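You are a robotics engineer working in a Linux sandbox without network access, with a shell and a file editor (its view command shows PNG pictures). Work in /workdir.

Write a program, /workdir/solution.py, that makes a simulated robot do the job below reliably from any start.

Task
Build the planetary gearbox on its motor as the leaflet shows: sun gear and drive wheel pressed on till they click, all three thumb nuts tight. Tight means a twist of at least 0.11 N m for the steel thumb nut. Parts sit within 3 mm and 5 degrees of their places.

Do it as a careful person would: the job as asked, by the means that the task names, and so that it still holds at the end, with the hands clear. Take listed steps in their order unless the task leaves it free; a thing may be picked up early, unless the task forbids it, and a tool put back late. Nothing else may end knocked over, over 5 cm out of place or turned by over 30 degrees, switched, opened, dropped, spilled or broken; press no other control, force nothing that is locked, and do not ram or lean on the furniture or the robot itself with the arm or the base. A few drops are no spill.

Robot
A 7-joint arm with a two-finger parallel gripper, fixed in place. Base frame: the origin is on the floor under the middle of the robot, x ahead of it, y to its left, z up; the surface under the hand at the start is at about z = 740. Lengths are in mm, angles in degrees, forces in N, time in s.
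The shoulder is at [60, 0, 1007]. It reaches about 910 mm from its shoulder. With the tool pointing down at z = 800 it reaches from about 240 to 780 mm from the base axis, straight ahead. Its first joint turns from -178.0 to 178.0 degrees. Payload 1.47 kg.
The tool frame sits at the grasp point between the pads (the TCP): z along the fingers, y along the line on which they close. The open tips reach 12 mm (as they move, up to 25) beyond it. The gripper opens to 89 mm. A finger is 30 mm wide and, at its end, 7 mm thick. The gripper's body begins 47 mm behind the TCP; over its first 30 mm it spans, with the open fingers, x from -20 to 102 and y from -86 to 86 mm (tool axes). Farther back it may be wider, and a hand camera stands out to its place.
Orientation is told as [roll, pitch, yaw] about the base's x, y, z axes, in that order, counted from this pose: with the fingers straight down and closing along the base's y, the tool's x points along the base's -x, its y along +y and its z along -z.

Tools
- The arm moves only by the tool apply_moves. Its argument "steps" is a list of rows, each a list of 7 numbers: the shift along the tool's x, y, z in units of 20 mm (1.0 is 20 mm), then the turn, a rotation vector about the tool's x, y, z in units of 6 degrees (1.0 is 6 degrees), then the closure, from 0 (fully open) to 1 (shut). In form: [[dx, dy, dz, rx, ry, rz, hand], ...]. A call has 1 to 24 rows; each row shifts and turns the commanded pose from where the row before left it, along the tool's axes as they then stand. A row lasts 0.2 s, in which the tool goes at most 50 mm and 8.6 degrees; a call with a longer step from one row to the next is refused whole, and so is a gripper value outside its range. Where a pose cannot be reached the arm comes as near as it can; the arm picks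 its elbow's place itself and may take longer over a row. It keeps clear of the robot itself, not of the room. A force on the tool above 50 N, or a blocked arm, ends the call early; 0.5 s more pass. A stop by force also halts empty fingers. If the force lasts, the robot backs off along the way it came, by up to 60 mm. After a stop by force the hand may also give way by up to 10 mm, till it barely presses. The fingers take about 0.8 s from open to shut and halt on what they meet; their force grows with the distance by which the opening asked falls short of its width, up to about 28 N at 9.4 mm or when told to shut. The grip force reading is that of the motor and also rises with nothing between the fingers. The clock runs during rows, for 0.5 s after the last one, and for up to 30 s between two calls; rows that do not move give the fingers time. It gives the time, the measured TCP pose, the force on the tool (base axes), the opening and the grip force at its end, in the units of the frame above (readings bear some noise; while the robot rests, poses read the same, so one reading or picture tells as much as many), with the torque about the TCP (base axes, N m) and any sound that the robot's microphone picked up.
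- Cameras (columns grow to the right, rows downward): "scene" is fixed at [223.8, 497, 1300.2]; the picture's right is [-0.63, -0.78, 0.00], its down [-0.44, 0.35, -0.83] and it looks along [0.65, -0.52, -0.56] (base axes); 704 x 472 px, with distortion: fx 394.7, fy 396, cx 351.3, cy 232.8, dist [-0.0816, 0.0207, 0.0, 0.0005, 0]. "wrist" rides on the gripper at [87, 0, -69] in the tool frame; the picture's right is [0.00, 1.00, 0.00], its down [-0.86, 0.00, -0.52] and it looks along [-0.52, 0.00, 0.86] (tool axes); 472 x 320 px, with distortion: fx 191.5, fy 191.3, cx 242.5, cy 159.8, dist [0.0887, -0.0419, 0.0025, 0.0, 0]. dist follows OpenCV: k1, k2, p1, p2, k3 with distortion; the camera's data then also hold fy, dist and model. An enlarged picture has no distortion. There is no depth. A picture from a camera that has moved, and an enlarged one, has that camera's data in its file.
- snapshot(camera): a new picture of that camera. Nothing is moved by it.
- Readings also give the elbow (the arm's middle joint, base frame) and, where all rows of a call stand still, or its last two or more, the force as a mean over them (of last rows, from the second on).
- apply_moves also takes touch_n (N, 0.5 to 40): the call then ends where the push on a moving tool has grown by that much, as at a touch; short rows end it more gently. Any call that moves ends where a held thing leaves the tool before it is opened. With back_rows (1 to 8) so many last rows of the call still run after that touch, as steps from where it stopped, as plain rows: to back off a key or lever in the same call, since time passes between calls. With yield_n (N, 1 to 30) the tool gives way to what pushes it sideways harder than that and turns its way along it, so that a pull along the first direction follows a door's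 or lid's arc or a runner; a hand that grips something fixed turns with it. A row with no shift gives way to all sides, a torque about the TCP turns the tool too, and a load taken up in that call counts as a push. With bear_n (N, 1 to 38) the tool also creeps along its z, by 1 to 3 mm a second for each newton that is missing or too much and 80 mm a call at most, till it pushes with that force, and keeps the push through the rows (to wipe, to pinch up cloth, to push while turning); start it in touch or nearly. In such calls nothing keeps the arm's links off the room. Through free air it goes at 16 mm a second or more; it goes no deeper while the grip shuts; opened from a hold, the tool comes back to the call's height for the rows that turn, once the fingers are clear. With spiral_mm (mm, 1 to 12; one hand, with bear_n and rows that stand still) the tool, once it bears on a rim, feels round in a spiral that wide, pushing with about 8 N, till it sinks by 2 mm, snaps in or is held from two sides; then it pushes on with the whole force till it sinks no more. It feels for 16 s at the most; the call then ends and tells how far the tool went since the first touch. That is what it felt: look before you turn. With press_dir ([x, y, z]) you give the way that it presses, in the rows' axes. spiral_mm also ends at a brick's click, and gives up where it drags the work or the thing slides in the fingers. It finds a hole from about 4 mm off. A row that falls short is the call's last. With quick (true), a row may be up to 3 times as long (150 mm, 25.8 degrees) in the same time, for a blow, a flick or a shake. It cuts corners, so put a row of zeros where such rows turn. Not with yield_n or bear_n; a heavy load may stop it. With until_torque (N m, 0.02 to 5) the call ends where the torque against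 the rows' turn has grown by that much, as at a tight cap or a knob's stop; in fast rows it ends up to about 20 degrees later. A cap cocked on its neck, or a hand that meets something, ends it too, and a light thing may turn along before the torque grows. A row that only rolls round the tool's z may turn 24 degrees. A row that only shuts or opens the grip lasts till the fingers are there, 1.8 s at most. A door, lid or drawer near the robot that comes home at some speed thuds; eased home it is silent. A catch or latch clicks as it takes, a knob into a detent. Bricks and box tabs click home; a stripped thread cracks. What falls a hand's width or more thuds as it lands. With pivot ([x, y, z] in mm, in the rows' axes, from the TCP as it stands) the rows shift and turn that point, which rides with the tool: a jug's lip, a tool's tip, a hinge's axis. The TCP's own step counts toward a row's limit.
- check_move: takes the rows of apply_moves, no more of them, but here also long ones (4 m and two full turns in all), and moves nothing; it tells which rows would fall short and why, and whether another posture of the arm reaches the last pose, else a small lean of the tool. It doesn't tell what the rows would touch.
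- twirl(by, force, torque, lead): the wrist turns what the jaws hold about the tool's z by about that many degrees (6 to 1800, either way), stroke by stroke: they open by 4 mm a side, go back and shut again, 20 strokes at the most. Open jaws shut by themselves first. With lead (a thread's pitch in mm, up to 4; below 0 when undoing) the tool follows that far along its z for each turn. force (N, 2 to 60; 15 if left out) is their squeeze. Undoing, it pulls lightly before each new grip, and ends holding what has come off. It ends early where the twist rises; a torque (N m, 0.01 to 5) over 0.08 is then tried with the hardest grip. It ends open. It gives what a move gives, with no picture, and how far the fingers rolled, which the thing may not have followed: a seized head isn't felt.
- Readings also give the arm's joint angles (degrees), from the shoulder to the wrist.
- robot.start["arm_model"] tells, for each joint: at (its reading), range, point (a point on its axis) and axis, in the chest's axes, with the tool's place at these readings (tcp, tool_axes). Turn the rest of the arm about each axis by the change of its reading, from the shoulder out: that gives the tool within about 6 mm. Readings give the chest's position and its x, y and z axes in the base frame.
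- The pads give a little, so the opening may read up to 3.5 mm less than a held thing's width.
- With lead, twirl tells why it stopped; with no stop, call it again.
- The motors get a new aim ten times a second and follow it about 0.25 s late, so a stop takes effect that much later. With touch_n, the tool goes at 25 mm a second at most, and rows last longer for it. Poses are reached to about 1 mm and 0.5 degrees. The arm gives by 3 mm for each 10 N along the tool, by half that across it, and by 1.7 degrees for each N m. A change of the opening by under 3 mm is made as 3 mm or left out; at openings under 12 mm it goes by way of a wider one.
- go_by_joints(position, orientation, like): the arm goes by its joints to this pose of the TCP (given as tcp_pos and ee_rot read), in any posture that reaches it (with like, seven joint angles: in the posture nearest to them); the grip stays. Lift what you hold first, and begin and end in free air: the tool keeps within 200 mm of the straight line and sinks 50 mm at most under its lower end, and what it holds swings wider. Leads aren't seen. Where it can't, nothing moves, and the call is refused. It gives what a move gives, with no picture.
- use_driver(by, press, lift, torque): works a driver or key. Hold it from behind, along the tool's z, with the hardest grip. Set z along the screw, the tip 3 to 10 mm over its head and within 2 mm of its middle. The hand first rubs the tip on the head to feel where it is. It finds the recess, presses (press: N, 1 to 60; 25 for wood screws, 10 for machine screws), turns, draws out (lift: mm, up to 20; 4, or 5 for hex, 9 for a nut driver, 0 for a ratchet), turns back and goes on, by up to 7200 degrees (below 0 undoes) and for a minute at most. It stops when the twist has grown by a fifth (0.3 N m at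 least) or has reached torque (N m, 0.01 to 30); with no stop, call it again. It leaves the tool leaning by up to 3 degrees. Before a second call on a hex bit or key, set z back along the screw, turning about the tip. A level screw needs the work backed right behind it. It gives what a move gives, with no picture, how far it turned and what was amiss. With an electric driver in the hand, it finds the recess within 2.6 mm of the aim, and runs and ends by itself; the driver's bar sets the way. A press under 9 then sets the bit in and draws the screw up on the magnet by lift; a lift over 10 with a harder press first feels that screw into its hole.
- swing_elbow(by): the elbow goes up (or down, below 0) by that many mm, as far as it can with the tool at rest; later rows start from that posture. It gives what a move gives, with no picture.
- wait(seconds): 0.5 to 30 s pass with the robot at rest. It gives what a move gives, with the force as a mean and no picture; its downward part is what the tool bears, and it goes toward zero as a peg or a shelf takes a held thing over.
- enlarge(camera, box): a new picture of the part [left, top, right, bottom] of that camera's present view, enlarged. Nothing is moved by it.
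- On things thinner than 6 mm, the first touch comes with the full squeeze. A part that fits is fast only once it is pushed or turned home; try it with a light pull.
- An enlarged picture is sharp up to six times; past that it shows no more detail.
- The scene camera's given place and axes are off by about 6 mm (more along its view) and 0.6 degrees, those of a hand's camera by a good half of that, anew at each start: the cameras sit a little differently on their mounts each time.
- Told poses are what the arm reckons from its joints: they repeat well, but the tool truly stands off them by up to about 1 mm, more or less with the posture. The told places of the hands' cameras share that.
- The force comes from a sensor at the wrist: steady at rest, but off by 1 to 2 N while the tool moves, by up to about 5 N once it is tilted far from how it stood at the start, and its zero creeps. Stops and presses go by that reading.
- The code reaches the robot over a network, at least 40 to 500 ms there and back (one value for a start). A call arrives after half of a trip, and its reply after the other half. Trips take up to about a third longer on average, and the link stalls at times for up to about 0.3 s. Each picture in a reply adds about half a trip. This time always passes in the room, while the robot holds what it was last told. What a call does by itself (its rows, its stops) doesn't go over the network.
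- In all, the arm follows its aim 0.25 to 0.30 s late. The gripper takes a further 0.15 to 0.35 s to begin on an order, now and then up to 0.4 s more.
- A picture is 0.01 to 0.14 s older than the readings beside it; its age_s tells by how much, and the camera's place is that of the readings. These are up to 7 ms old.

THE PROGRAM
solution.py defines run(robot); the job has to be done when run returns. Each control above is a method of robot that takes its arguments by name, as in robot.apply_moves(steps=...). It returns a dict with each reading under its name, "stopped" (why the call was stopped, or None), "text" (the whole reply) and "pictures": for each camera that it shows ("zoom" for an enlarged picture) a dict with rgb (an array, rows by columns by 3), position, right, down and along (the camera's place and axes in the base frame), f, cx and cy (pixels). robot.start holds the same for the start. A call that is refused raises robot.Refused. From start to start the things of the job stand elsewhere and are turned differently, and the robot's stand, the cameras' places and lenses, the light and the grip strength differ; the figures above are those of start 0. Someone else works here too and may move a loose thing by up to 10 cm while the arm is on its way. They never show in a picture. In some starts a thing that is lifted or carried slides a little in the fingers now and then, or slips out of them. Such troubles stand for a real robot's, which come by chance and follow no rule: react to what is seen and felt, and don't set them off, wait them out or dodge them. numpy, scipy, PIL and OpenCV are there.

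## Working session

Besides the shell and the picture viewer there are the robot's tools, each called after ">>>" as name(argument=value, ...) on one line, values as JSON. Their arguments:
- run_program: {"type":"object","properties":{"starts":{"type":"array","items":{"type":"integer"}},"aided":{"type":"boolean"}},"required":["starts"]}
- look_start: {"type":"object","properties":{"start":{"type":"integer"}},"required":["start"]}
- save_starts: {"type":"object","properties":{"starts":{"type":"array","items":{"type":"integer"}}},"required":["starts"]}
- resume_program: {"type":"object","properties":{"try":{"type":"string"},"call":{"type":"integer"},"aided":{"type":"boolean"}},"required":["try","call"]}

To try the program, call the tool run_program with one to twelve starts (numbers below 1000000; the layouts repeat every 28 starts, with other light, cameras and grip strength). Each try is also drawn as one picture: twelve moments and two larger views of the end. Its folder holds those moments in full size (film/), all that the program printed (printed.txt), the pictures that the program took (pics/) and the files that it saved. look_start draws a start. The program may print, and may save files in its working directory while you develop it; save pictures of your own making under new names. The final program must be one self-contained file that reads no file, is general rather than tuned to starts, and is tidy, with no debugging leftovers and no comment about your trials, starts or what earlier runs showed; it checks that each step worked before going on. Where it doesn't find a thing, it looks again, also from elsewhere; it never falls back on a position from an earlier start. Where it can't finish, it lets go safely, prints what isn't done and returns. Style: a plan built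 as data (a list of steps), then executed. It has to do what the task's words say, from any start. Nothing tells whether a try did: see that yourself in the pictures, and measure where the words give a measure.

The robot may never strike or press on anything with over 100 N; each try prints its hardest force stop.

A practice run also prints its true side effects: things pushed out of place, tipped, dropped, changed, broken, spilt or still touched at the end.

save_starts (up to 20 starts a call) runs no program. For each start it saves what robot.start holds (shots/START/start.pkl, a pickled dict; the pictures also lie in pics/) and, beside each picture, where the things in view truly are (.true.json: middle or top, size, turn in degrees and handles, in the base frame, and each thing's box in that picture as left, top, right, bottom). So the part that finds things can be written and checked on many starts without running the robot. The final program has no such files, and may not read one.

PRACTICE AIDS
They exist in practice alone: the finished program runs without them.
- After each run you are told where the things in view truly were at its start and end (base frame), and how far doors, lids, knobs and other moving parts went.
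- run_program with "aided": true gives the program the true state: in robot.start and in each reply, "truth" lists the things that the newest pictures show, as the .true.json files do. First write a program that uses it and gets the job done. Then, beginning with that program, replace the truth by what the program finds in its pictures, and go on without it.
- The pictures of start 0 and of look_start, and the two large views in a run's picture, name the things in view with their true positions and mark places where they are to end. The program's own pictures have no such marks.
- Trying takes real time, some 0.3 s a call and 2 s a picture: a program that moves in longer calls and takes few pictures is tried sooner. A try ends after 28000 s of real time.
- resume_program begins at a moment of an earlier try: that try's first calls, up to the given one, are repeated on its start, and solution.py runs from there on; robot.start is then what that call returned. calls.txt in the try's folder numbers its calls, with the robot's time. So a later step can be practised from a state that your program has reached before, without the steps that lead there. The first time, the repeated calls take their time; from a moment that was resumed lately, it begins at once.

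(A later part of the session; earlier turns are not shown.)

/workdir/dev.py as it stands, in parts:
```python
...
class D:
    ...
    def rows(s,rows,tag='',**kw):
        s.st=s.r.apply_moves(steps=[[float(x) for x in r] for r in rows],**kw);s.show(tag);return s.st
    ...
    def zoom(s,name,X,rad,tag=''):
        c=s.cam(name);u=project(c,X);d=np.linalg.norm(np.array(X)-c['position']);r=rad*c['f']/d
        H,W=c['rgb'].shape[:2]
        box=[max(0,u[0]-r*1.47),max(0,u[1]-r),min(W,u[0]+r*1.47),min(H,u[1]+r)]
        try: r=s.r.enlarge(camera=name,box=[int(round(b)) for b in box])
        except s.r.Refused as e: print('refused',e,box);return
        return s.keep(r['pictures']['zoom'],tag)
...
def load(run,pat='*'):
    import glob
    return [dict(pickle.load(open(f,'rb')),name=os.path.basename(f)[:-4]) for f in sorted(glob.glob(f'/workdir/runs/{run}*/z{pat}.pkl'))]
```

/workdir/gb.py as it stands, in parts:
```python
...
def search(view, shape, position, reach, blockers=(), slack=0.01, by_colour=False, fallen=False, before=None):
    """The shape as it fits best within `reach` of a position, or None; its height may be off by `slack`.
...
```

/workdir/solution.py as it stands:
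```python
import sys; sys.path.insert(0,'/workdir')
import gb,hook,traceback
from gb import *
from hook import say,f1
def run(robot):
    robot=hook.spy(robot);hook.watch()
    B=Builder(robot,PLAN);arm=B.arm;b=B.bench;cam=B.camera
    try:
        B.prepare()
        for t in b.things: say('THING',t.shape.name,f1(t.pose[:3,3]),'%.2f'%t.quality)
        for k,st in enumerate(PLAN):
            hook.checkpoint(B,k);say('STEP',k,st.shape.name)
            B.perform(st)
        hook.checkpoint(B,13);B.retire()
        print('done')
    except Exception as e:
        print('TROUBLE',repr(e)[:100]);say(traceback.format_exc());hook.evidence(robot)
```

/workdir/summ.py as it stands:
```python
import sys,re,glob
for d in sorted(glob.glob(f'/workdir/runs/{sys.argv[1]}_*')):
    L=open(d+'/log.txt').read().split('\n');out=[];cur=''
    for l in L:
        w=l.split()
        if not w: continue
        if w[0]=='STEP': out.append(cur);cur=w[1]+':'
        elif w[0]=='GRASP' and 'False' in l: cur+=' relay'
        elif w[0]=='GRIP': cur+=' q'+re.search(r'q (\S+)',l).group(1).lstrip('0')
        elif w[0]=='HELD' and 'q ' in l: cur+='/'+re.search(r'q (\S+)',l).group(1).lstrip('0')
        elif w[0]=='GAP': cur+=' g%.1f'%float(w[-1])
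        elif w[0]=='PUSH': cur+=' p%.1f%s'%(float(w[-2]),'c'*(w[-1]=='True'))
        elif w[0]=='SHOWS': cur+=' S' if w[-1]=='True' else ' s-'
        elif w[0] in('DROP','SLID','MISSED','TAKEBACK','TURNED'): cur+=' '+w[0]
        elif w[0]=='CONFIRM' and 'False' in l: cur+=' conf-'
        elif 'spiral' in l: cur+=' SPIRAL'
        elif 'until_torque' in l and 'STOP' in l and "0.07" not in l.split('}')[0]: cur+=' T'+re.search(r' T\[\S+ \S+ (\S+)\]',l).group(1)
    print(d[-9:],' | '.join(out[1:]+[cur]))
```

```bash
cd /workdir && python3 summ.py 027 | cut -c1-520; grep -h "DRAWING\|TOUCHED\|UNLOAD\|out of reach" runs/027*/log.txt | cut -c1-150; ls runs | head -5; ls runs/001*/pics | head -20
```

```text
_start229 0: q.82/.82 g0.3 S | 1: q.97/.98 g8.7 g8.5 SPIRAL g-0.1 p-0.5c | 2: q.85/.90 g-0.2 S | 3: q.86/.90 g-0.1 S | 4: q.78/.72 g-0.1 S | 5: q.81/.67 g0.3 S | 6: q.96/.87 g-0.1 S | 7: q.67/.65 g0.7 S | 8: q.95/.96 g2.5 p-0.7 | 9: q.91/.94 g6.7 T-0.02 S | 10: q.84/.87 g6.9 T-0.03 S | 11: q.93/.89 g6.9 T-0.05 S | 12: q.88/.87 g1.5 p-0.2c
_start230 0: q.87/.81 g0.1 S | 1: q.93/.99 g1.5 p-0.4c | 2: relay q.82/.89 g-0.6 S | 3: relay q.83/.74 g-0.4 S | 4: relay q.83/.75 g-0.0 S | 5: q.70/.68 g0.2 S | 6: relay q.90/.71 g-0.2 S | 7: q.72/.60 g0.6 S | 8: q.99/.96 g2.6 p-0.2 | 9: q.88/.89 g6.2 T-0.09 S | 10: q.92/.87 g6.2 T-0.05 S | 11: q.90/.90 g6.6 T-0.07 S | 12: q.90/.90 g1.5 p0.2c
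_start231 0: q.93/.89 g0.5 S | 1: relay q.98/.98 g9.3 g9.3 SPIRAL g1.1 p-0.6c | 2: q.80/.84 g-0.4 S | 3: relay q.92/.86 g20.9 g0.2 S | 4: MISSED q.82/.73 g-0.2 S | 5: q.77/.70 g0.5 S | 6: q.92/.77 g-0.4 S | 7: relay q.69/.74 g12.7 g0.6 S | 8: q.95/.99 g2.2 p-0.8 | 9: q.89/.86 g6.3 T-0.09 S | 10: relay q.90/.93 g6.8 T-0.09 S | 11: q.82/.86 g6.7 T-0.05 S | 12: q.95/.91 g1.4 p-0.3c
_start232 0: q.72/.72 g0.5 S | 1: q.93/1.00 g9.0 g0.8 p-0.2c | 2: q.72/.74 SLID q.89/.84 g-0.3 S | 3: q.96/.86 g-0.4 S | 4: q.81 DROP DROP q.79/.77 g-0.5 S | 5: q.76/.73 g-0.0 S | 6: q.88/.85 g-0.4 S | 7: q.63/.67 g14.0 g0.2 S | 8: relay q1.00/.96 g1.3 p-0.6 | 9: q.85/.21 SLID q.91/.91 g6.4 T-0.05 S | 10: q.82/.82 g6.2 T0.00 S | 11: q.94/.91 g6.6 T-0.06 S | 12: q.94/.91 g1.4 p0.0c
_start233 0: q.90/.84 g0.4 S | 1: q.92/.98 g0.9 p-0.7c | 2: q.76/.83 g-0.2 S | 3: q.83/.80 g-0.3 S | 4: relay q.91/.70 g-0.4 S | 5: q.81/.68 g0.4 S | 6: q.90/.81 g-0.5 S | 7: q.74/.76 g0.7 S | 8: q.98/.98 g2.2 p-0.6 | 9: relay q.91/.93 g6.7 T-0.08 S | 10: q.96/.87 g6.5 T-0.07 S | 11: q.92/.89 g6.4 T-0.10 S | 12: q.90/.88 g1.8 p-0.1c
_start234 0: relay q.85/.73 g0.7 S | 1: MISSED q.99/.99 g1.1 p-0.6c | 2: q.88/.52 SLID DROP DROP q.87/.94 g-0.3 S | 3: q.81/.88 g-0.1 S | 4: q.91/.76 g-0.4 S | 5: q.77/.75 g0.6 S | 6: q.89/.89 g-0.2 S | 7: q.75/.64 g0.6 S | 8: q1.00 DROP DROP q.88/.97 g3.6 p-0.5 | 9: q.89/.90 g6.5 T-0.07 S | 10: q.85/.89 g6.7 T-0.07 S | 11: relay q.84/.87 g6.6 T-0.05 S | 12: q.96/.90 g1.4 p-0.3c
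_start235 0: q.91/.88 g0.1 S | 1: q.96/.97 g1.2 p-0.3c | 2: q.83/.87 g-0.3 S | 3: q.87/.81 g2.4 g2.4 SPIRAL g2.4 | 4: relay q.81/.69 g-0.0 S | 5: relay DROP DROP q.73/.25 SLID q.67/.21 SLID q.65/.23 SLID q.67/.68 g0.2 S | 6: q.92/.75 g-0.5 S | 7: q.75/.61 g0.3 S | 8: relay q1.00/.97 g2.7 p-0.3 | 9: q.76/.80 g6.5 T-0.07 S | 10: q.89/.89 g6.3 T-0.05 S | 11: relay q.86/.81 g6.3 T-0.04 S | 12: q.90/.87 g1.1 p0.2c
_start236 0: q.76/.82 g0.1 S | 1: q.97/1.00 g0.7 p-0.4c | 2: q.84/.86 g-0.4 S | 3: relay q.87/.74 g-0.3 S | 4: q.88/.60 g-0.4 S | 5: q.69/.66 g0.1 S | 6: conf- relay q.82/.85 g-0.8 S | 7: q.61/.58 g0.1 S | 8: q.95/.97 g2.4 p-0.5 | 9: q.92/.97 g6.2 T0.01 S | 10: q.85/.88 g6.2 T-0.06 S | 11: q.96/.94 g6.3 T-0.02 S | 12: relay q.88/.83 g1.2 p0.0c
_start237 0: q.86/.82 g0.1 S | 1: relay q.99/.99 g8.6 g0.8 p-0.5c | 2: q.74/.90 g-0.3 S | 3: q.78/.73 g-0.1 S | 4: q.74/.73 g-0.5 S | 5: q.83/.77 g0.7 S | 6: q.85/.65 g-0.3 S | 7: q.70/.71 g12.8 g0.5 S | 8: q1.00/.94 g3.1 p-0.2 | 9: q.79/.83 SLID q.79/.94 g6.3 T-0.05 S | 10: q.94/.93 g6.4 T-0.05 S | 11: q.89/.96 g6.2 T-0.02 S | 12: q.93/.86 g1.2 p-0.1c
_start238 0: q.90/.84 g0.1 S | 1: q.95/.99 g1.4 p-0.6c | 2: q.70/.88 g-0.6 S | 3: relay DROP DROP q.80/.79 g-0.6 S | 4: q.82/.84 g0.1 S | 5: q.79/.64 g0.1 S | 6: q.93/.65 g-0.5 S | 7: q.79/.73 g0.3 S | 8: q1.00/.97 g2.5 p-0.6 | 9: q.93/.88 g6.4 T-0.09 S | 10: q.94/.91 g6.3 T-0.05 S | 11: q.90/.86 g6.4 T-0.03 S | 12: q.94/.89 g1.4 p0.0c
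_start239 0: q.90/.82 g0.5 S | 1: relay q.96/.97 g8.8 g1.1 p-0.4c | 2: q.78/.91 g-0.4 S | 3: q.87/.80 g-0.4 S | 4: q.86/.71 g-0.4 S | 5: q.78/.68 g9.5 g0.2 S | 6: q.95/.74 g-0.3 S | 7: q.75/.55 g0.6 S | 8: q.99/.96 g2.9 p-0.1 | 9: relay q.77/.87 g6.6 T0.00 S | 10: q.91/.91 g6.2 T-0.06 S | 11: q.90/.89 g6.3 T0.07 S | 12: q.94/.86 g1.5 p-0.2c
_start240 0: q.86/.82 g0.2 S | 1: q1.00/1.00 g5.7 g1.1 p-0.5c | 2: conf- q.88/.95 g-0.7 S | 3: q.87/.87 g-0.4 S | 4: q.91/.67 g-0.3 S | 5: q.76/.74 g0.5 S | 6: relay q.87/.76 g-0.1 S | 7: q.69/.68 g0.3 S | 8: relay q.97/.95 g3.4 p-0.7 | 9: q.86/.89 g6.1 T-0.08 S | 10: q.87/.93 g6.6 T-0.05 S | 11: q.79/.85 g6.5 T-0.07 S | 12: q.89/.85 g1.4 p-0.1c
003_start0
004_start0
005_start0
006_start108
006_start11ls: cannot access 'runs/001*/pics': No such file or directory
```

```bash
cd /workdir && ls tmp | tr '\n' ' ' | cut -c1-1500; echo; ls runs/003_start0/pics | head -20; ls runs | grep 019; for v in tmp/src_v*; do echo $v $(date -r $v/g_build.py +%H:%M) $(sed -n '/def screw/,/return True/p' $v/g_build.py | md5sum | cut -c1-6); done;  sed -n '/def screw/,/return True/p' src/g_build.py | md5sum | cut -c1-6; date -r runs/019* +%H:%M 2>/dev/null; tail -n 40 runs/019*/log.txt | cut -c1-200 | head -60
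```

```text
a.png a1.py a2.py a3.py b.png c.png cal.pkl chroma.pkl d.png e1.py e2.py e3.py e80.py e81.py o.png o1.png src_v1 src_v2 src_v3 src_v4 src_v5 

000_scene.json
000_scene.png
000_wrist.json
000_wrist.png
001_zoom.json
001_zoom.png
002_zoom.json
002_zoom.png
003_zoom.json
003_zoom.png
004_zoom.json
004_zoom.png
005_zoom.json
005_zoom.png
006_zoom.json
006_zoom.png
007_zoom.json
007_zoom.png
008_zoom.json
008_zoom.png
019_start165
tmp/src_v1 13:02 9b0558
tmp/src_v2 14:59 9158e7
tmp/src_v3 16:04 9158e7
tmp/src_v4 18:50 9e5448
tmp/src_v5 20:48 9e5448
9e5448
19:44
#488 t930 mv1  P[579.1 131.6 856.8] R[-0.1 0.0 158.2] F[0.8 0.5 0.1] T[-0.11 0.16 -0.01] w22.0 g0.0 J3 -1  
#490 t932 mv7  P[579.2 131.5 856.9] R[0.0 0.1 -165.7] F[0.5 0.4 0.0] T[-0.07 0.10 0.00] w22.0 g0.0 J3 5  
#491 t934 mv1  P[579.2 131.6 857.0] R[0.0 0.1 -165.7] F[0.4 0.4 -0.0] T[-0.08 0.09 0.01] w16.8 g22.1 J3 5  
#492 t942 mv24 {'until_torque': 0.16} P[579.0 131.7 856.9] R[0.0 0.1 158.5] F[0.6 0.2 0.2] T[-0.09 0.14 0.05] w16.8 g22.2 J3 -0  
#493 t943 mv1  P[579.2 131.8 857.1] R[0.0 0.1 158.5] F[0.1 0.3 0.3] T[-0.07 0.13 0.01] w22.0 g0.0 J3 -0  
#495 t946 mv7  P[579.5 131.2 857.3] R[0.2 0.1 -166.0] F[0.6 0.5 0.2] T[-0.10 0.12 0.00] w22.0 g0.1 J3 5  
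#496 t947 mv1  P[579.5 132.0 857.2] R[0.1 0.1 -165.9] F[0.5 1.1 0.1] T[-0.06 0.12 0.02] w16.8 g21.8 J3 5  
#497 t955 mv24 {'until_torque': 0.18} P[579.2 131.9 857.1] R[0.0 0.1 158.3] F[0.6 0.2 0.1] T[-0.09 0.13 0.04] w16.8 g22.2 J3 -0  
#498 t957 mv1  P[579.2 131.9 857.1] R[0.0 0.1 158.3] F[0.6 0.6 0.1] T[-0.11 0.12 0.00] w22.0 g0.0 J3 -0  
#500 t960 mv7  P[579.3 131.2 857.2] R[0.1 0.1 -165.7] F[0.7 0.6 0.0] T[-0.11 0.12 0.00] w22.0 g0.0 J3 5  
#501 t961 mv2  P[579.3 131.2 857.3] R[0.1 0.1 -165.8] F[0.7 0.6 -0.0] T[-0.11 0.12 0.00] w22.0 g0.1 J3 5  
#502 t963 mv5  P[579.4 131.3 902.3] R[0.1 0.1 -165.8] F[1.0 0.6 0.0] T[-0.11 0.18 0.00] w22.0 g0.1 J3 5  
#503 t965 mv7  P[579.4 70.7 902.0] R[-0.1 -0.1 -172.4] F[0.9 0.5 0.0] T[-0.09 0.16 0.00] w22.0 g0.1 J3 2  
#504 t968 mv9  P[579.6 70.9 856.5] R[-0.1 -0.2 -172.4] F[0.7 0.5 0.6] T[-0.09 0.15 0.00] w22.0 g0.1 J3 2  
#506 t970 mv1  P[579.7 70.4 856.6] R[-0.1 -0.1 -172.5] F[0.9 0.4 0.2] T[-0.08 0.15 -0.03] w16.8 g22.1 J3 2  
#507 t971 mv24 {'until_torque': 0.09} P[579.7 70.4 856.6] R[-0.1 -0.1 -173.6] F[0.7 0.5 0.4] T[-0.10 0.14 -0.08] w16.8 g22.0 J3 2 STOP row 3: the torque grew by the amount asked 
#508 t972 mv1  P[579.7 70.4 856.6] R[-0.1 -0.1 -173.6] F[0.8 0.5 0.3] T[-0.10 0.14 0.00] w22.0 g0.0 J3 2  
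#510 t974 mv2  P[579.7 70.2 857.7] R[-0.1 -0.1 -172.3] F[1.0 0.4 0.2] T[-0.07 0.17 -0.01] w22.0 g0.1 J3 2  
#511 t975 mv1  P[579.7 70.2 857.6] R[-0.1 -0.2 -172.3] F[0.9 0.3 0.2] T[-0.06 0.15 -0.03] w16.8 g21.8 J3 2  
#512 t976 mv24 {'until_torque': 0.11} P[579.7 70.2 857.6] R[-0.1 -0.1 -173.8] F[0.8 0.4 0.3] T[-0.08 0.16 -0.10] w16.8 g22.0 J3 2 STOP row 3: the torque grew by the amount asked 
#513 t978 mv1  P[579.7 70.2 857.6] R[-0.1 -0.2 -173.8] F[0.8 0.6 0.2] T[-0.11 0.14 0.00] w22.0 g0.1 J3 2  
#515 t980 mv2  P[579.7 70.2 857.6] R[-0.1 -0.2 -172.3] F[0.8 0.6 0.3] T[-0.11 0.15 -0.01] w22.0 g0.1 J3 2  
#516 t981 mv1  P[579.7 70.2 857.6] R[-0.1 -0.2 -172.3] F[0.8 0.7 0.3] T[-0.10 0.16 -0.03] w16.8 g21.8 J3 2  
#517 t982 mv24 {'until_torque': 0.13} P[579.7 70.2 857.6] R[-0.1 -0.2 -175.6] F[0.9 0.9 0.2] T[-0.15 0.16 -0.04] w16.8 g21.8 J3 2 STOP row 3: the torque grew by the amount asked 
#518 t984 mv1  P[579.7 70.2 857.6] R[-0.1 -0.2 -175.5] F[0.9 0.7 0.2] T[-0.13 0.15 0.00] w22.0 g0.1 J3 2  
#520 t985 mv2  P[579.7 70.2 857.5] R[-0.1 -0.2 -172.2] F[0.9 0.7 0.2] T[-0.11 0.16 -0.01] w22.0 g0.1 J3 2  
#521 t987 mv1  P[579.7 70.2 857.5] R[-0.1 -0.2 -172.2] F[0.9 0.6 0.2] T[-0.08 0.17 0.00] w16.8 g21.4 J3 2  
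#522 t989 mv24 {'until_torque': 0.145} P[579.7 70.2 857.5] R[-0.1 -0.2 -176.4] F[0.8 0.9 0.0] T[-0.13 0.14 -0.07] w16.8 g21.9 J3 1 STOP row 4: the torque grew by the amount asked 
#523 t990 mv1  P[579.7 70.2 857.5] R[-0.1 -0.2 -176.3] F[0.8 0.8 0.0] T[-0.14 0.15 0.00] w21.7 g0.0 J3 1  
#525 t992 mv2  P[579.7 70.2 857.5] R[-0.1 -0.2 -172.4] F[0.9 0.7 0.0] T[-0.12 0.16 -0.01] w21.7 g0.1 J3 2  
#526 t993 mv1  P[579.7 70.2 857.5] R[-0.1 -0.2 -172.4] F[1.0 0.7 0.1] T[-0.09 0.17 -0.03] w16.8 g21.9 J3 2  
#527 t1001 mv24 {'until_torque': 0.16} P[579.4 70.1 857.5] R[0.0 -0.2 160.4] F[0.9 0.8 0.1] T[-0.12 0.13 -0.03] w16.8 g21.8 J3 -2 STOP row 19: the torque grew by the amount asked 
#528 t1002 mv1  P[579.4 70.1 857.4] R[-0.1 -0.2 160.5] F[0.8 0.8 0.1] T[-0.12 0.14 0.01] w22.0 g0.0 J3 -2  
#530 t1005 mv5  P[579.3 70.3 857.4] R[0.0 -0.2 -171.9] F[0.7 0.5 0.1] T[-0.09 0.14 0.00] w22.0 g0.0 J3 2  
#531 t1006 mv1  P[579.3 70.2 857.5] R[0.1 -0.2 -172.0] F[0.8 0.4 0.2] T[-0.14 0.17 0.01] w16.8 g22.1 J3 2  
#532 t1015 mv24 {'until_torque': 0.18} P[579.5 70.0 857.5] R[0.1 0.0 152.1] F[0.6 1.0 0.3] T[-0.14 0.14 0.08] w16.8 g22.0 J3 -3  
#533 t1016 mv1  P[579.5 70.0 857.5] R[0.1 0.0 152.1] F[0.7 1.0 0.1] T[-0.15 0.14 0.00] w22.0 g0.0 J3 -3  
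#535 t1019 mv7  P[579.7 69.6 857.6] R[-0.2 0.0 -171.9] F[0.9 1.0 0.2] T[-0.16 0.17 0.00] w22.0 g0.0 J3 2  
#536 t1020 mv2  P[579.7 69.7 857.6] R[-0.2 0.0 -172.0] F[0.9 0.9 0.1] T[-0.14 0.17 0.00] w22.0 g0.0 J3 2  
#537 t1022 mv5  P[579.8 69.6 902.7] R[-0.2 0.0 -172.0] F[0.9 0.5 0.2] T[-0.10 0.16 0.00] w22.0 g0.1 J3 2  
```

```bash
cd /workdir && diff <(sed -n '/def screw/,/return True/p' tmp/src_v3/g_build.py) <(sed -n '/def screw/,/return True/p' src/g_build.py); python3 - <<'E'
import re,glob,collections
c=collections.Counter();rows=[]
for f in sorted(glob.glob('runs/02[3-7]*/log.txt')):
    for l in open(f):
        m=re.search(r"until_torque': (0\.1\d*)",l)
        if m:
            s=re.search(r'STOP row (\d+)',l);c[m.group(1),bool(s)]+=1
            if s: rows.append(int(s.group(1)))
print(c,collections.Counter(rows))
E
grep -A32 "STEP 9" runs/027_start229/log.txt | tail -14 | cut -c1-200; grep -B4 -A3 -m1 "until_torque': 0.16" runs/027_start229/log.txt | cut -c1-200; python3 - <<'E'
import json,glob
for f in sorted(glob.glob('/workdir/runs/003_start0/pics/*zoom.json'))[:12]:
    d=json.load(open(f));print(f[-14:],[round(x) for x in d['position']],round(d['f']))
E
```

```text
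3a4,5
>         if not (self.held or self.grip_at(step, raised(seat, self.push(step, seat)))):
>             raise Dropped
24c26
<         if not tight or not (self.shows_home(step, seat) or abs(self.push(step, seat)) < SEAT_TOLERANCE + 1):
---
>         if not tight or not (self.shows_at(step, seat) or abs(self.push(step, seat)) < SEAT_TOLERANCE + 1):
Counter({('0.16', True): 69, ('0.16', False): 33, ('0.145', True): 28, ('0.145', False): 5, ('0.13', True): 5}) Counter({5: 9, 14: 8, 11: 8, 10: 8, 15: 7, 7: 7, 8: 6, 9: 5, 13: 5, 20: 4, 12: 4, 18: 4, 3: 4, 19: 4, 17: 4, 4: 3, 22: 3, 6: 3, 23: 3, 21: 2, 16: 1})
#266 t436 mv14  P[631.9 48.3 863.1] R[-0.1 -0.1 -24.9] F[-0.2 -0.3 -0.1] T[0.02 -0.03 0.00] w21.8 g0.1 J3 13  
#267 t437 mv1  P[632.6 49.7 863.3] R[0.1 -0.1 -24.9] F[0.8 0.9 -0.2] T[0.11 -0.08 0.00] w16.6 g23.1 J3 13  
#268 t442 mv15 {'until_torque': 0.07} P[632.4 50.0 862.4] R[0.0 -0.4 34.7] F[1.8 2.8 0.0] T[0.04 -0.11 0.01] w16.6 g23.1 J3 -37  
#269 t443 mv1  P[632.2 48.8 862.1] R[-0.3 -0.1 34.8] F[0.5 0.9 -0.2] T[-0.02 -0.05 0.01] w21.8 g0.1 J3 -37  
#270 t447 mv14  P[632.4 49.0 861.9] R[-0.1 -0.1 -25.0] F[-0.2 -0.3 -0.1] T[0.03 -0.03 0.00] w21.8 g0.1 J3 14  
#271 t449 mv1  P[633.1 49.5 862.2] R[0.0 -0.1 -25.1] F[0.6 0.6 -0.2] T[0.04 -0.04 0.00] w16.6 g23.0 J3 14  
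#272 t454 mv15 {'until_torque': 0.07} P[632.8 50.4 861.4] R[0.0 -0.2 34.7] F[1.6 3.3 0.1] T[0.11 -0.05 0.02] w16.6 g22.6 J3 -38  
#273 t456 mv1  P[632.8 50.2 861.4] R[0.0 -0.4 34.4] F[-0.4 0.5 0.0] T[0.00 -0.05 0.00] w21.5 g0.1 J3 -38  
#274 t459 mv14  P[632.0 49.3 861.7] R[0.1 -0.2 -25.2] F[-0.3 -0.2 0.1] T[0.01 -0.05 0.00] w21.5 g0.3 J3 14  
#275 t461 mv1  P[632.4 50.0 861.9] R[0.3 -0.3 -25.2] F[0.2 0.5 -0.0] T[0.04 -0.08 0.01] w16.6 g23.2 J3 14  
#276 t465 mv15 {'until_torque': 0.07} P[632.4 49.9 860.9] R[-0.1 -0.3 34.6] F[-0.9 3.4 0.1] T[0.03 -0.10 0.02] w16.6 g22.6 J3 -36  
#277 t466 mv1  P[632.4 48.6 860.8] R[0.0 -0.3 35.0] F[-0.2 1.3 -0.1] T[0.01 -0.06 0.00] w21.8 g0.0 J3 -36  
#278 t470 mv14  P[632.9 49.3 860.1] R[0.1 -0.2 -24.9] F[-0.3 -0.1 0.1] T[0.00 -0.05 0.00] w21.8 g0.0 J3 13  
#279 t471 mv1  P[633.2 49.8 860.5] R[0.2 -0.2 -25.0] F[0.5 0.7 0.1] T[0.01 -0.07 0.01] w16.6 g23.1 J3 13  
#292 t509 mv15 {'until_torque': 0.07} P[632.8 49.3 857.8] R[-0.3 -0.2 117.9] F[1.3 0.1 -0.3] T[-0.02 -0.07 -0.05] w16.6 g22.9 J3 -22 STOP row 13: the torque grew by the amount asked 
#293 t510 mv1  P[632.2 50.5 857.9] R[-0.3 -0.2 118.5] F[0.5 -0.7 -0.2] T[0.00 -0.05 0.01] w21.8 g0.0 J3 -21  
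#294 t512 mv4  P[631.7 50.8 857.7] R[0.0 0.3 -174.6] F[-0.4 -0.2 -0.2] T[0.00 -0.06 0.01] w21.8 g0.1 J3 -10  
#295 t514 mv1  P[631.7 49.9 857.5] R[0.0 0.3 -174.8] F[-0.2 -0.7 -0.1] T[-0.03 -0.06 -0.02] w16.6 g23.3 J3 -10  
#296 t517 mv24 {'until_torque': 0.16} P[631.8 50.0 857.4] R[0.0 0.0 167.2] F[0.2 0.2 0.0] T[0.00 0.01 -0.02] w16.6 g23.2 J3 -12 STOP row 7: the torque grew by the amount asked 
#297 t519 mv3  P[631.7 50.1 857.5] R[0.0 0.0 161.2] F[-0.3 -0.4 0.1] T[0.00 -0.04 0.10] w16.6 g23.1 J3 -13  
#298 t520 mv2  P[631.7 50.1 857.4] R[0.0 0.0 161.2] F[-0.3 -0.1 -0.1] T[-0.01 -0.05 0.01] w21.8 g0.0 J3 -13  
#299 t522 mv5  P[632.2 49.8 902.5] R[0.0 0.0 161.2] F[-0.5 0.0 0.1] T[-0.03 -0.07 0.01] w21.8 g0.1 J3 -14  
/001_zoom.json [224, 497, 1300] 999
/002_zoom.json [224, 497, 1300] 2175
/003_zoom.json [224, 497, 1300] 2177
/004_zoom.json [224, 497, 1300] 2192
/005_zoom.json [224, 497, 1300] 2197
/006_zoom.json [224, 497, 1300] 2053
/007_zoom.json [224, 497, 1300] 1517
/008_zoom.json [224, 497, 1300] 1940
/009_zoom.json [224, 497, 1300] 2561
/010_zoom.json [224, 497, 1300] 3114
/011_zoom.json [224, 497, 1300] 3943
```

```bash
cd /workdir && python3 - <<'E'
import cv2,numpy as np
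ims=[cv2.imread(f'runs/003_start0/pics/{k:03d}_zoom.png') for k in (1,2,3,4,5,6)]
print([i.shape for i in ims])
cv2.imwrite('tmp/a.png',np.vstack([np.hstack(ims[1:3]),np.hstack(ims[3:5])]))
E
```

```text
[(474, 704, 3), (474, 704, 3), (474, 704, 3), (474, 704, 3), (474, 704, 3), (474, 704, 3)]
```

View /workdir/tmp/a.png

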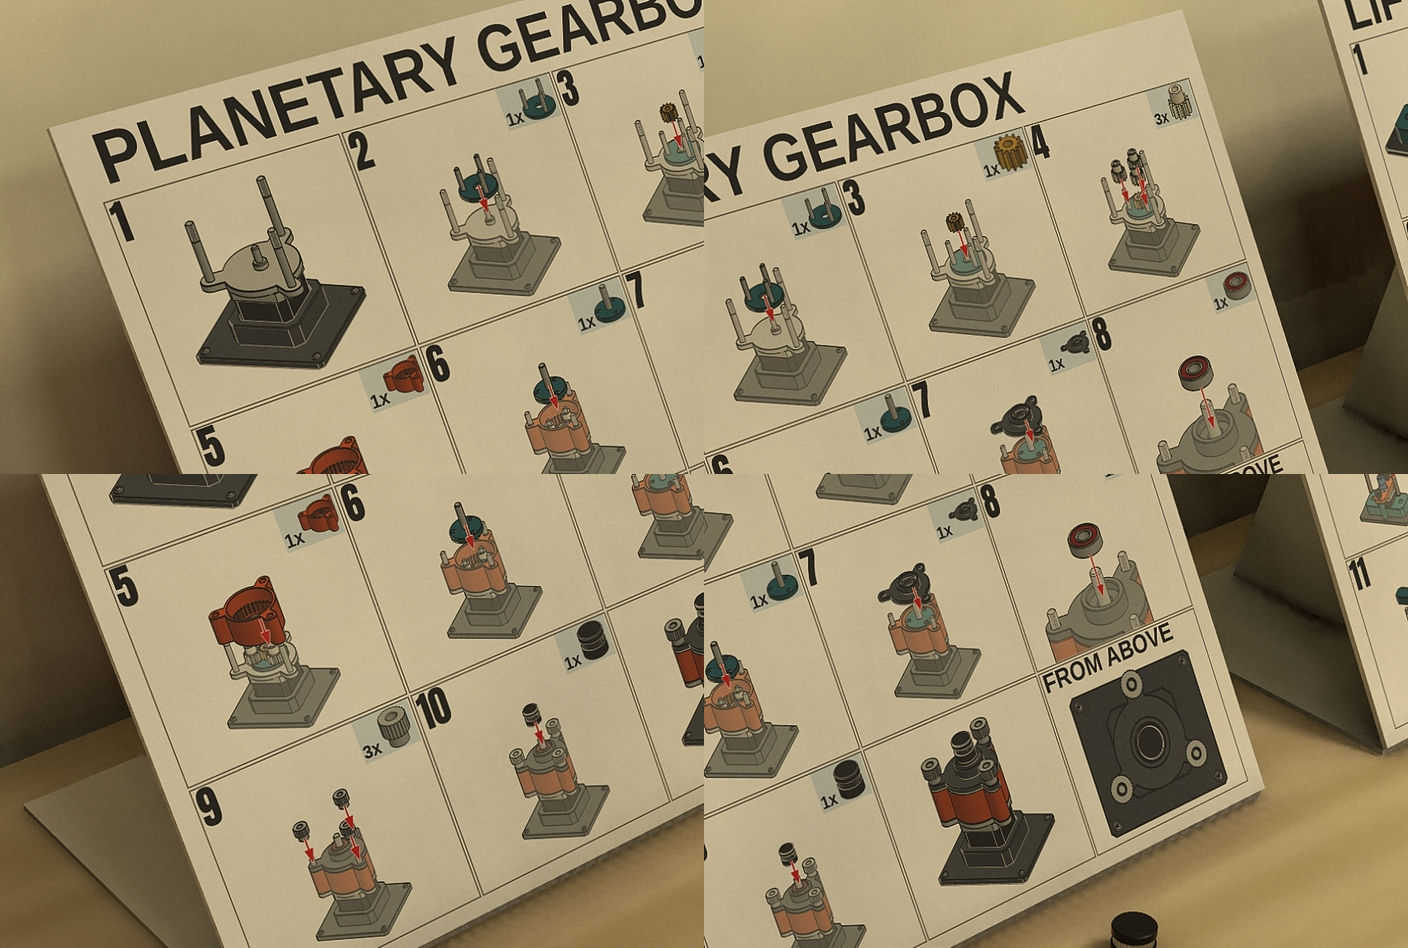

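```bash
cd /workdir && cp gb.py solution.py && cp gb.py tmp/sol_v1.py
```

```text
(no output)
```

>>> run_program(starts=[241,242,243,244,245,246,247,248,249,250,251,252])

```text
start 241: the program ran to its end; ended at 775 s after 450 calls; force stops 0; side effects: none; picture: runs/028_start241/film.png
truly, at the start (base frame, mm): planet carrier middle [684.0, 271.0, 754.0], turned 153.0 degrees; planet gear middle [733.0, 117.0, 749.0], turned -129.0 degrees; planet gear middle [556.0, 315.0, 749.0], turned 163.0 degrees; planet gear middle [517.0, 190.0, 749.0], turned -50.0 degrees; ring gear middle [404.0, -32.0, 754.0], turned 97.0 degrees; output carrier middle [794.0, -164.0, 758.0], turned 68.0 degrees; gearbox cover middle [690.0, -78.0, 747.0], turned 179.0 degrees; output bearing middle [670.0, 193.0, 743.0], turned -132.0 degrees; sun gear middle [708.0, 328.0, 745.0], turned -27.0 degrees; steel thumb nut middle [680.0, -11.0, 748.0], turned 138.0 degrees; steel thumb nut middle [817.0, 313.0, 748.0], turned 64.0 degrees; steel thumb nut middle [623.0, 230.0, 748.0], turned 172.0 degrees; filament drive wheel middle [518.0, -45.0, 749.0], turned -99.0 degrees
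truly, at the end (base frame, mm): ring gear middle [643.0, 94.0, 802.0], turned 150.0 degrees; output carrier middle [647.0, 100.0, 828.0], turned 30.0 degrees; gearbox cover middle [644.0, 94.0, 824.0], turned 150.0 degrees; output bearing middle [647.0, 100.0, 829.0], turned -131.0 degrees; steel thumb nut middle [629.0, 70.0, 830.0], turned 114.0 degrees; steel thumb nut middle [629.0, 131.0, 830.0], turned 46.0 degrees; steel thumb nut middle [682.0, 100.0, 830.0], turned 153.0 degrees; filament drive wheel middle [647.0, 100.0, 842.0], turned -84.0 degrees
The gearbox is built.

start 242: the program ran to its end; ended at 870 s after 485 calls; force stops 0; side effects: none; picture: runs/028_start242/film.png
truly, at the start (base frame, mm): planet carrier middle [565.0, 30.0, 754.0], turned 95.0 degrees; planet gear middle [646.0, 303.0, 749.0], turned 109.0 degrees; planet gear middle [525.0, -52.0, 749.0], turned 175.0 degrees; planet gear middle [542.0, 127.0, 749.0], turned -70.0 degrees; ring gear middle [732.0, -233.0, 754.0], turned 14.0 degrees; output carrier middle [606.0, -239.0, 758.0], turned -66.0 degrees; gearbox cover middle [593.0, -355.0, 747.0], turned -168.0 degrees; output bearing middle [591.0, -121.0, 743.0], turned -56.0 degrees; sun gear middle [570.0, -36.0, 745.0], turned -89.0 degrees; steel thumb nut middle [744.0, -105.0, 748.0], turned 60.0 degrees; steel thumb nut middle [738.0, 88.0, 748.0], turned 54.0 degrees; steel thumb nut middle [805.0, 15.0, 748.0], turned 179.0 degrees; filament drive wheel middle [756.0, -62.0, 749.0], turned 120.0 degrees
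truly, at the end (base frame, mm): ring gear middle [643.0, -43.0, 802.0], turned 30.0 degrees; output carrier middle [647.0, -50.0, 828.0], turned -89.0 degrees; gearbox cover middle [654.0, -50.0, 824.0], turned -90.0 degrees; output bearing middle [647.0, -50.0, 829.0], turned 32.0 degrees; steel thumb nut middle [629.0, -81.0, 830.0], turned 70.0 degrees; steel thumb nut middle [629.0, -19.0, 830.0], turned -6.0 degrees; steel thumb nut middle [683.0, -50.0, 830.0], turned 148.0 degrees; filament drive wheel middle [647.0, -50.0, 842.0], turned 166.0 degrees; leaflet middle [949.0, 23.0, 873.0], turned -86.0 degrees
The gearbox is built.

start 243: the program ran to its end; ended at 805 s after 440 calls; force stops 0; side effects: none; picture: runs/028_start243/film.png
truly, at the start (base frame, mm): planet carrier middle [683.0, 215.0, 754.0], turned -150.0 degrees; planet gear middle [663.0, -63.0, 749.0], turned 26.0 degrees; planet gear middle [637.0, -19.0, 749.0], turned -120.0 degrees; planet gear middle [777.0, 315.0, 749.0], turned -138.0 degrees; ring gear middle [519.0, 45.0, 754.0], turned 115.0 degrees; output carrier middle [746.0, -142.0, 758.0], turned 35.0 degrees; gearbox cover middle [780.0, 27.0, 747.0], turned -162.0 degrees; output bearing middle [518.0, -149.0, 743.0], turned -43.0 degrees; sun gear middle [622.0, 374.0, 745.0], turned 62.0 degrees; steel thumb nut middle [719.0, 297.0, 748.0], turned 100.0 degrees; steel thumb nut middle [600.0, -78.0, 748.0], turned -91.0 degrees; steel thumb nut middle [770.0, 200.0, 748.0], turned 165.0 degrees; filament drive wheel middle [599.0, -153.0, 749.0], turned -37.0 degrees
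truly, at the end (base frame, mm): ring gear middle [644.0, 94.0, 802.0], turned 150.0 degrees; output carrier middle [647.0, 100.0, 828.0], turned 31.0 degrees; gearbox cover middle [643.0, 94.0, 824.0], turned 150.0 degrees; output bearing middle [647.0, 100.0, 829.0], turned -17.0 degrees; steel thumb nut middle [629.0, 69.0, 830.0], turned 50.0 degrees; steel thumb nut middle [629.0, 131.0, 830.0], turned -78.0 degrees; steel thumb nut middle [683.0, 100.0, 830.0], turned 116.0 degrees; filament drive wheel middle [647.0, 100.0, 842.0], turned -7.0 degrees; leaflet middle [958.0, 125.0, 873.0], turned -89.0 degrees
The gearbox is built.

start 244: the program ran to its end; ended at 956 s after 501 calls; force stops 0; side effects: none; picture: runs/028_start244/film.png
truly, at the start (base frame, mm): planet carrier middle [740.0, 42.0, 754.0], turned -29.0 degrees; planet gear middle [789.0, -27.0, 749.0], turned -93.0 degrees; planet gear middle [858.0, 68.0, 749.0], turned -6.0 degrees; planet gear middle [624.0, -150.0, 749.0], turned -177.0 degrees; ring gear middle [807.0, -344.0, 754.0], turned -54.0 degrees; output carrier middle [675.0, -328.0, 758.0], turned 29.0 degrees; gearbox cover middle [519.0, -262.0, 747.0], turned 131.0 degrees; output bearing middle [722.0, -163.0, 743.0], turned -82.0 degrees; steel thumb nut middle [673.0, 133.0, 748.0], turned -122.0 degrees; steel thumb nut middle [771.0, 101.0, 748.0], turned -30.0 degrees; steel thumb nut middle [521.0, 2.0, 748.0], turned -132.0 degrees; filament drive wheel middle [663.0, -154.0, 749.0], turned 118.0 degrees
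truly, at the end (base frame, mm): ring gear middle [693.0, -43.0, 802.0], turned 30.0 degrees; output carrier middle [697.0, -50.0, 828.0], turned 30.0 degrees; gearbox cover middle [694.0, -56.0, 824.0], turned 150.0 degrees; output bearing middle [697.0, -50.0, 829.0], turned -69.0 degrees; steel thumb nut middle [733.0, -50.0, 830.0], turned -162.0 degrees; steel thumb nut middle [679.0, -80.0, 830.0], turned -65.0 degrees; steel thumb nut middle [679.0, -19.0, 830.0], turned -149.0 degrees; filament drive wheel middle [697.0, -50.0, 842.0], turned 77.0 degrees
The gearbox is built.

start 245: the program ran to its end; ended at 752 s after 424 calls; force stops 0; side effects: none; picture: runs/028_start245/film.png
truly, at the start (base frame, mm): planet carrier middle [426.0, 116.0, 754.0], turned 12.0 degrees; planet gear middle [502.0, 360.0, 749.0], turned 87.0 degrees; planet gear middle [461.0, 249.0, 749.0], turned -164.0 degrees; planet gear middle [511.0, 290.0, 749.0], turned 39.0 degrees; ring gear middle [509.0, -252.0, 754.0], turned -80.0 degrees; output carrier middle [741.0, 88.0, 758.0], turned 23.0 degrees; gearbox cover middle [620.0, -106.0, 747.0], turned -2.0 degrees; output bearing middle [481.0, -36.0, 743.0], turned -50.0 degrees; sun gear middle [503.0, 52.0, 745.0], turned -174.0 degrees; steel thumb nut middle [761.0, -144.0, 748.0], turned -174.0 degrees; steel thumb nut middle [586.0, 238.0, 748.0], turned -38.0 degrees; steel thumb nut middle [572.0, -37.0, 748.0], turned -169.0 degrees; filament drive wheel middle [701.0, -228.0, 749.0], turned 11.0 degrees
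truly, at the end (base frame, mm): ring gear middle [605.0, 51.0, 802.0], turned -90.0 degrees; output carrier middle [597.0, 50.0, 828.0], turned 31.0 degrees; gearbox cover middle [593.0, 56.0, 824.0], turned 30.0 degrees; output bearing middle [597.0, 50.0, 829.0], turned -50.0 degrees; steel thumb nut middle [579.0, 19.0, 830.0], turned -150.0 degrees; steel thumb nut middle [579.0, 81.0, 830.0], turned -72.0 degrees; steel thumb nut middle [632.0, 50.0, 830.0], turned -126.0 degrees; filament drive wheel middle [597.0, 50.0, 842.0], turned 72.0 degrees; leaflet middle [899.0, 65.0, 873.0], turned -90.0 degrees
The gearbox is built.

start 246: the program ran to its end; ended at 829 s after 445 calls; force stops 0; side effects: none; picture: runs/028_start246/film.png
truly, at the start (base frame, mm): planet carrier middle [661.0, -342.0, 754.0], turned 54.0 degrees; planet gear middle [460.0, -294.0, 749.0], turned -160.0 degrees; planet gear middle [551.0, -310.0, 749.0], turned -164.0 degrees; planet gear middle [407.0, -404.0, 749.0], turned -132.0 degrees; ring gear middle [355.0, -301.0, 754.0], turned -31.0 degrees; output carrier middle [300.0, -448.0, 758.0], turned -109.0 degrees; gearbox cover middle [494.0, -617.0, 747.0], turned -119.0 degrees; output bearing middle [330.0, -576.0, 743.0], turned -109.0 degrees; steel thumb nut middle [589.0, -362.0, 748.0], turned -167.0 degrees; steel thumb nut middle [526.0, -343.0, 748.0], turned -123.0 degrees; filament drive wheel middle [616.0, -530.0, 749.0], turned -97.0 degrees
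truly, at the end (base frame, mm): ring gear middle [495.0, -415.0, 802.0], turned -15.0 degrees; output carrier middle [493.0, -422.0, 828.0], turned -139.0 degrees; gearbox cover middle [499.0, -427.0, 824.0], turned -135.0 degrees; output bearing middle [493.0, -422.0, 829.0], turned -97.0 degrees; steel thumb nut middle [458.0, -431.0, 830.0], turned -23.0 degrees; steel thumb nut middle [518.0, -447.0, 830.0], turned 162.0 degrees; steel thumb nut middle [502.0, -388.0, 830.0], turned 142.0 degrees; filament drive wheel middle [493.0, -422.0, 842.0], turned -97.0 degrees
The gearbox is built.

start 247: the program ran to its end; ended at 915 s after 592 calls; force stops 0; side effects: none; picture: runs/028_start247/film.png
truly, at the start (base frame, mm): planet carrier middle [600.0, 267.0, 754.0], turned -32.0 degrees; planet gear middle [755.0, 62.0, 749.0], turned 139.0 degrees; planet gear middle [547.0, 149.0, 749.0], turned -36.0 degrees; planet gear middle [649.0, -30.0, 749.0], turned 66.0 degrees; ring gear middle [535.0, 22.0, 754.0], turned -107.0 degrees; output carrier middle [715.0, -271.0, 758.0], turned 149.0 degrees; gearbox cover middle [736.0, -104.0, 747.0], turned -36.0 degrees; output bearing middle [591.0, -181.0, 743.0], turned 66.0 degrees; steel thumb nut middle [744.0, 197.0, 748.0], turned -31.0 degrees; steel thumb nut middle [614.0, 145.0, 748.0], turned -32.0 degrees; filament drive wheel middle [541.0, -66.0, 749.0], turned 68.0 degrees
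truly, at the end (base frame, mm): ring gear middle [643.0, 44.0, 802.0], turned 150.0 degrees; output carrier middle [647.0, 50.0, 828.0], turned 150.0 degrees; gearbox cover middle [643.0, 57.0, 824.0], turned 30.0 degrees; output bearing middle [647.0, 50.0, 829.0], turned 77.0 degrees; steel thumb nut middle [682.0, 50.0, 830.0], turned -75.0 degrees; steel thumb nut middle [629.0, 19.0, 830.0], turned -21.0 degrees; steel thumb nut middle [629.0, 81.0, 830.0], turned 141.0 degrees; filament drive wheel middle [647.0, 50.0, 842.0], turned 82.0 degrees; leaflet middle [941.0, 12.0, 873.0], turned -90.0 degrees
The gearbox is built.

start 248: the program ran to its end; ended at 760 s after 432 calls; force stops 0; side effects: none; picture: runs/028_start248/film.png
truly, at the start (base frame, mm): planet carrier middle [623.0, 200.0, 754.0], turned -42.0 degrees; planet gear middle [622.0, 273.0, 749.0], turned 133.0 degrees; planet gear middle [571.0, 325.0, 749.0], turned 49.0 degrees; planet gear middle [500.0, 208.0, 749.0], turned -92.0 degrees; ring gear middle [562.0, -167.0, 754.0], turned -29.0 degrees; output carrier middle [484.0, 46.0, 758.0], turned 88.0 degrees; gearbox cover middle [583.0, -34.0, 747.0], turned 11.0 degrees; output bearing middle [491.0, 104.0, 743.0], turned 113.0 degrees; sun gear middle [719.0, 346.0, 745.0], turned 58.0 degrees; steel thumb nut middle [438.0, -43.0, 748.0], turned 160.0 degrees; steel thumb nut middle [407.0, 274.0, 748.0], turned -136.0 degrees; steel thumb nut middle [696.0, 284.0, 748.0], turned 171.0 degrees; filament drive wheel middle [694.0, 3.0, 749.0], turned -54.0 degrees; motor strap middle [557.0, -355.0, 744.0], turned -95.0 degrees; shaft coupler middle [642.0, -335.0, 752.0], turned 90.0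 degrees; lift motor middle [542.0, -435.0, 770.0], turned -84.0 degrees
truly, at the end (base frame, mm): ring gear middle [593.0, 107.0, 802.0], turned 30.0 degrees; output carrier middle [597.0, 100.0, 828.0], turned 32.0 degrees; gearbox cover middle [593.0, 107.0, 824.0], turned 30.0 degrees; output bearing middle [597.0, 100.0, 829.0], turned 82.0 degrees; steel thumb nut middle [579.0, 131.0, 830.0], turned 158.0 degrees; steel thumb nut middle [579.0, 69.0, 830.0], turned 174.0 degrees; steel thumb nut middle [632.0, 100.0, 830.0], turned 142.0 degrees; filament drive wheel middle [597.0, 100.0, 842.0], turned -99.0 degrees; leaflet middle [854.0, 101.0, 873.0], turned -90.0 degrees
The gearbox is built.

start 249: the program ran to its end; ended at 810 s after 442 calls; force stops 0; side effects: none; picture: runs/028_start249/film.png
truly, at the start (base frame, mm): planet carrier middle [690.0, 247.0, 754.0], turned -146.0 degrees; planet gear middle [759.0, 97.0, 749.0], turned 60.0 degrees; planet gear middle [607.0, 275.0, 749.0], turned 162.0 degrees; planet gear middle [515.0, 85.0, 749.0], turned 135.0 degrees; ring gear middle [504.0, -120.0, 754.0], turned 133.0 degrees; output carrier middle [713.0, -82.0, 758.0], turned 74.0 degrees; gearbox cover middle [673.0, -186.0, 747.0], turned 158.0 degrees; output bearing middle [582.0, -250.0, 743.0], turned 83.0 degrees; sun gear middle [659.0, -48.0, 745.0], turned 128.0 degrees; steel thumb nut middle [720.0, 120.0, 748.0], turned 173.0 degrees; steel thumb nut middle [556.0, 292.0, 748.0], turned 23.0 degrees; steel thumb nut middle [603.0, 18.0, 748.0], turned -115.0 degrees; filament drive wheel middle [468.0, -23.0, 749.0], turned 85.0 degrees
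truly, at the end (base frame, mm): ring gear middle [594.0, 94.0, 802.0], turned 150.0 degrees; output carrier middle [597.0, 100.0, 828.0], turned 149.0 degrees; gearbox cover middle [594.0, 94.0, 824.0], turned 150.0 degrees; output bearing middle [597.0, 100.0, 829.0], turned 127.0 degrees; steel thumb nut middle [579.0, 69.0, 830.0], turned 110.0 degrees; steel thumb nut middle [633.0, 100.0, 830.0], turned -7.0 degrees; steel thumb nut middle [579.0, 131.0, 830.0], turned -75.0 degrees; filament drive wheel middle [597.0, 100.0, 842.0], turned 99.0 degrees; leaflet middle [909.0, 118.0, 873.0], turned -92.0 degrees
The gearbox is built.

start 250: the program ran to its end; ended at 807 s after 404 calls; force stops 0; side effects: none; picture: runs/028_start250/film.png
truly, at the start (base frame, mm): planet carrier middle [682.0, -46.0, 754.0], turned -152.0 degrees; planet gear middle [358.0, 55.0, 749.0], turned -140.0 degrees; planet gear middle [734.0, 56.0, 749.0], turned 101.0 degrees; planet gear middle [639.0, 234.0, 749.0], turned -147.0 degrees; ring gear middle [440.0, -165.0, 754.0], turned 12.0 degrees; output carrier middle [510.0, 17.0, 758.0], turned 121.0 degrees; gearbox cover middle [580.0, -244.0, 747.0], turned -144.0 degrees; output bearing middle [744.0, -91.0, 743.0], turned -14.0 degrees; sun gear middle [568.0, 111.0, 745.0], turned 9.0 degrees; steel thumb nut middle [599.0, 169.0, 748.0], turned 104.0 degrees; steel thumb nut middle [667.0, -203.0, 748.0], turned -171.0 degrees; steel thumb nut middle [410.0, 169.0, 748.0], turned -20.0 degrees; filament drive wheel middle [534.0, 72.0, 749.0], turned 88.0 degrees
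truly, at the end (base frame, mm): ring gear middle [593.0, 6.0, 802.0], turned 30.0 degrees; output carrier middle [597.0, 0.0, 828.0], turned 150.0 degrees; gearbox cover middle [605.0, 0.0, 824.0], turned -90.0 degrees; output bearing middle [597.0, 0.0, 829.0], turned 45.0 degrees; steel thumb nut middle [579.0, -31.0, 830.0], turned 69.0 degrees; steel thumb nut middle [633.0, 0.0, 830.0], turned -174.0 degrees; steel thumb nut middle [579.0, 31.0, 830.0], turned -70.0 degrees; filament drive wheel middle [597.0, 0.0, 842.0], turned 88.0 degrees; leaflet middle [896.0, 101.0, 873.0], turned -95.0 degrees
The gearbox is built.

start 251: the program ran to its end; ended at 792 s after 419 calls; force stops 0; side effects: none; picture: runs/028_start251/film.png
truly, at the start (base frame, mm): planet carrier middle [714.0, 402.0, 754.0], turned -101.0 degrees; planet gear middle [497.0, 290.0, 749.0], turned -133.0 degrees; planet gear middle [531.0, 189.0, 749.0], turned -85.0 degrees; planet gear middle [675.0, 304.0, 749.0], turned -153.0 degrees; ring gear middle [754.0, -112.0, 754.0], turned 153.0 degrees; output carrier middle [698.0, 73.0, 758.0], turned 78.0 degrees; gearbox cover middle [462.0, 86.0, 747.0], turned -117.0 degrees; output bearing middle [542.0, 46.0, 743.0], turned 18.0 degrees; sun gear middle [703.0, 215.0, 745.0], turned 75.0 degrees; steel thumb nut middle [495.0, -23.0, 748.0], turned -147.0 degrees; steel thumb nut middle [735.0, 306.0, 748.0], turned 148.0 degrees; steel thumb nut middle [661.0, 262.0, 748.0], turned -170.0 degrees; filament drive wheel middle [698.0, 164.0, 749.0], turned -23.0 degrees
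truly, at the end (base frame, mm): ring gear middle [593.0, 94.0, 802.0], turned 150.0 degrees; output carrier middle [597.0, 100.0, 828.0], turned 29.0 degrees; gearbox cover middle [605.0, 101.0, 824.0], turned -90.0 degrees; output bearing middle [597.0, 100.0, 829.0], turned 165.0 degrees; steel thumb nut middle [632.0, 100.0, 830.0], turned -148.0 degrees; steel thumb nut middle [579.0, 69.0, 830.0], turned 111.0 degrees; steel thumb nut middle [579.0, 131.0, 830.0], turned 155.0 degrees; filament drive wheel middle [597.0, 100.0, 842.0], turned -69.0 degrees; leaflet middle [914.0, 202.0, 873.0], turned -90.0 degrees
The gearbox is built.

start 252: the program ran to its end; ended at 762 s after 423 calls; force stops 0; side effects: none; picture: runs/028_start252/film.png
truly, at the start (base frame, mm): planet carrier middle [519.0, 34.0, 754.0], turned 100.0 degrees; planet gear middle [629.0, 332.0, 749.0], turned -78.0 degrees; planet gear middle [476.0, 116.0, 749.0], turned 72.0 degrees; planet gear middle [561.0, 358.0, 749.0], turned 107.0 degrees; ring gear middle [596.0, -66.0, 754.0], turned 119.0 degrees; output carrier middle [369.0, -157.0, 758.0], turned 166.0 degrees; gearbox cover middle [428.0, -29.0, 747.0], turned 62.0 degrees; output bearing middle [422.0, 150.0, 743.0], turned 154.0 degrees; sun gear middle [708.0, 19.0, 745.0], turned 3.0 degrees; steel thumb nut middle [540.0, 211.0, 748.0], turned -110.0 degrees; steel thumb nut middle [557.0, 272.0, 748.0], turned -137.0 degrees; steel thumb nut middle [715.0, 70.0, 748.0], turned -172.0 degrees; filament drive wheel middle [756.0, -67.0, 749.0], turned 127.0 degrees
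truly, at the end (base frame, mm): ring gear middle [594.0, 93.0, 802.0], turned 150.0 degrees; output carrier middle [597.0, 100.0, 828.0], turned 150.0 degrees; gearbox cover middle [593.0, 107.0, 824.0], turned 30.0 degrees; output bearing middle [597.0, 100.0, 829.0], turned 139.0 degrees; steel thumb nut middle [579.0, 131.0, 830.0], turned -144.0 degrees; steel thumb nut middle [632.0, 100.0, 830.0], turned -167.0 degrees; steel thumb nut middle [579.0, 69.0, 830.0], turned 123.0 degrees; filament drive wheel middle [597.0, 100.0, 842.0], turned -175.0 degrees; leaflet middle [901.0, 5.0, 873.0], turned -89.0 degrees
The gearbox is built.
```

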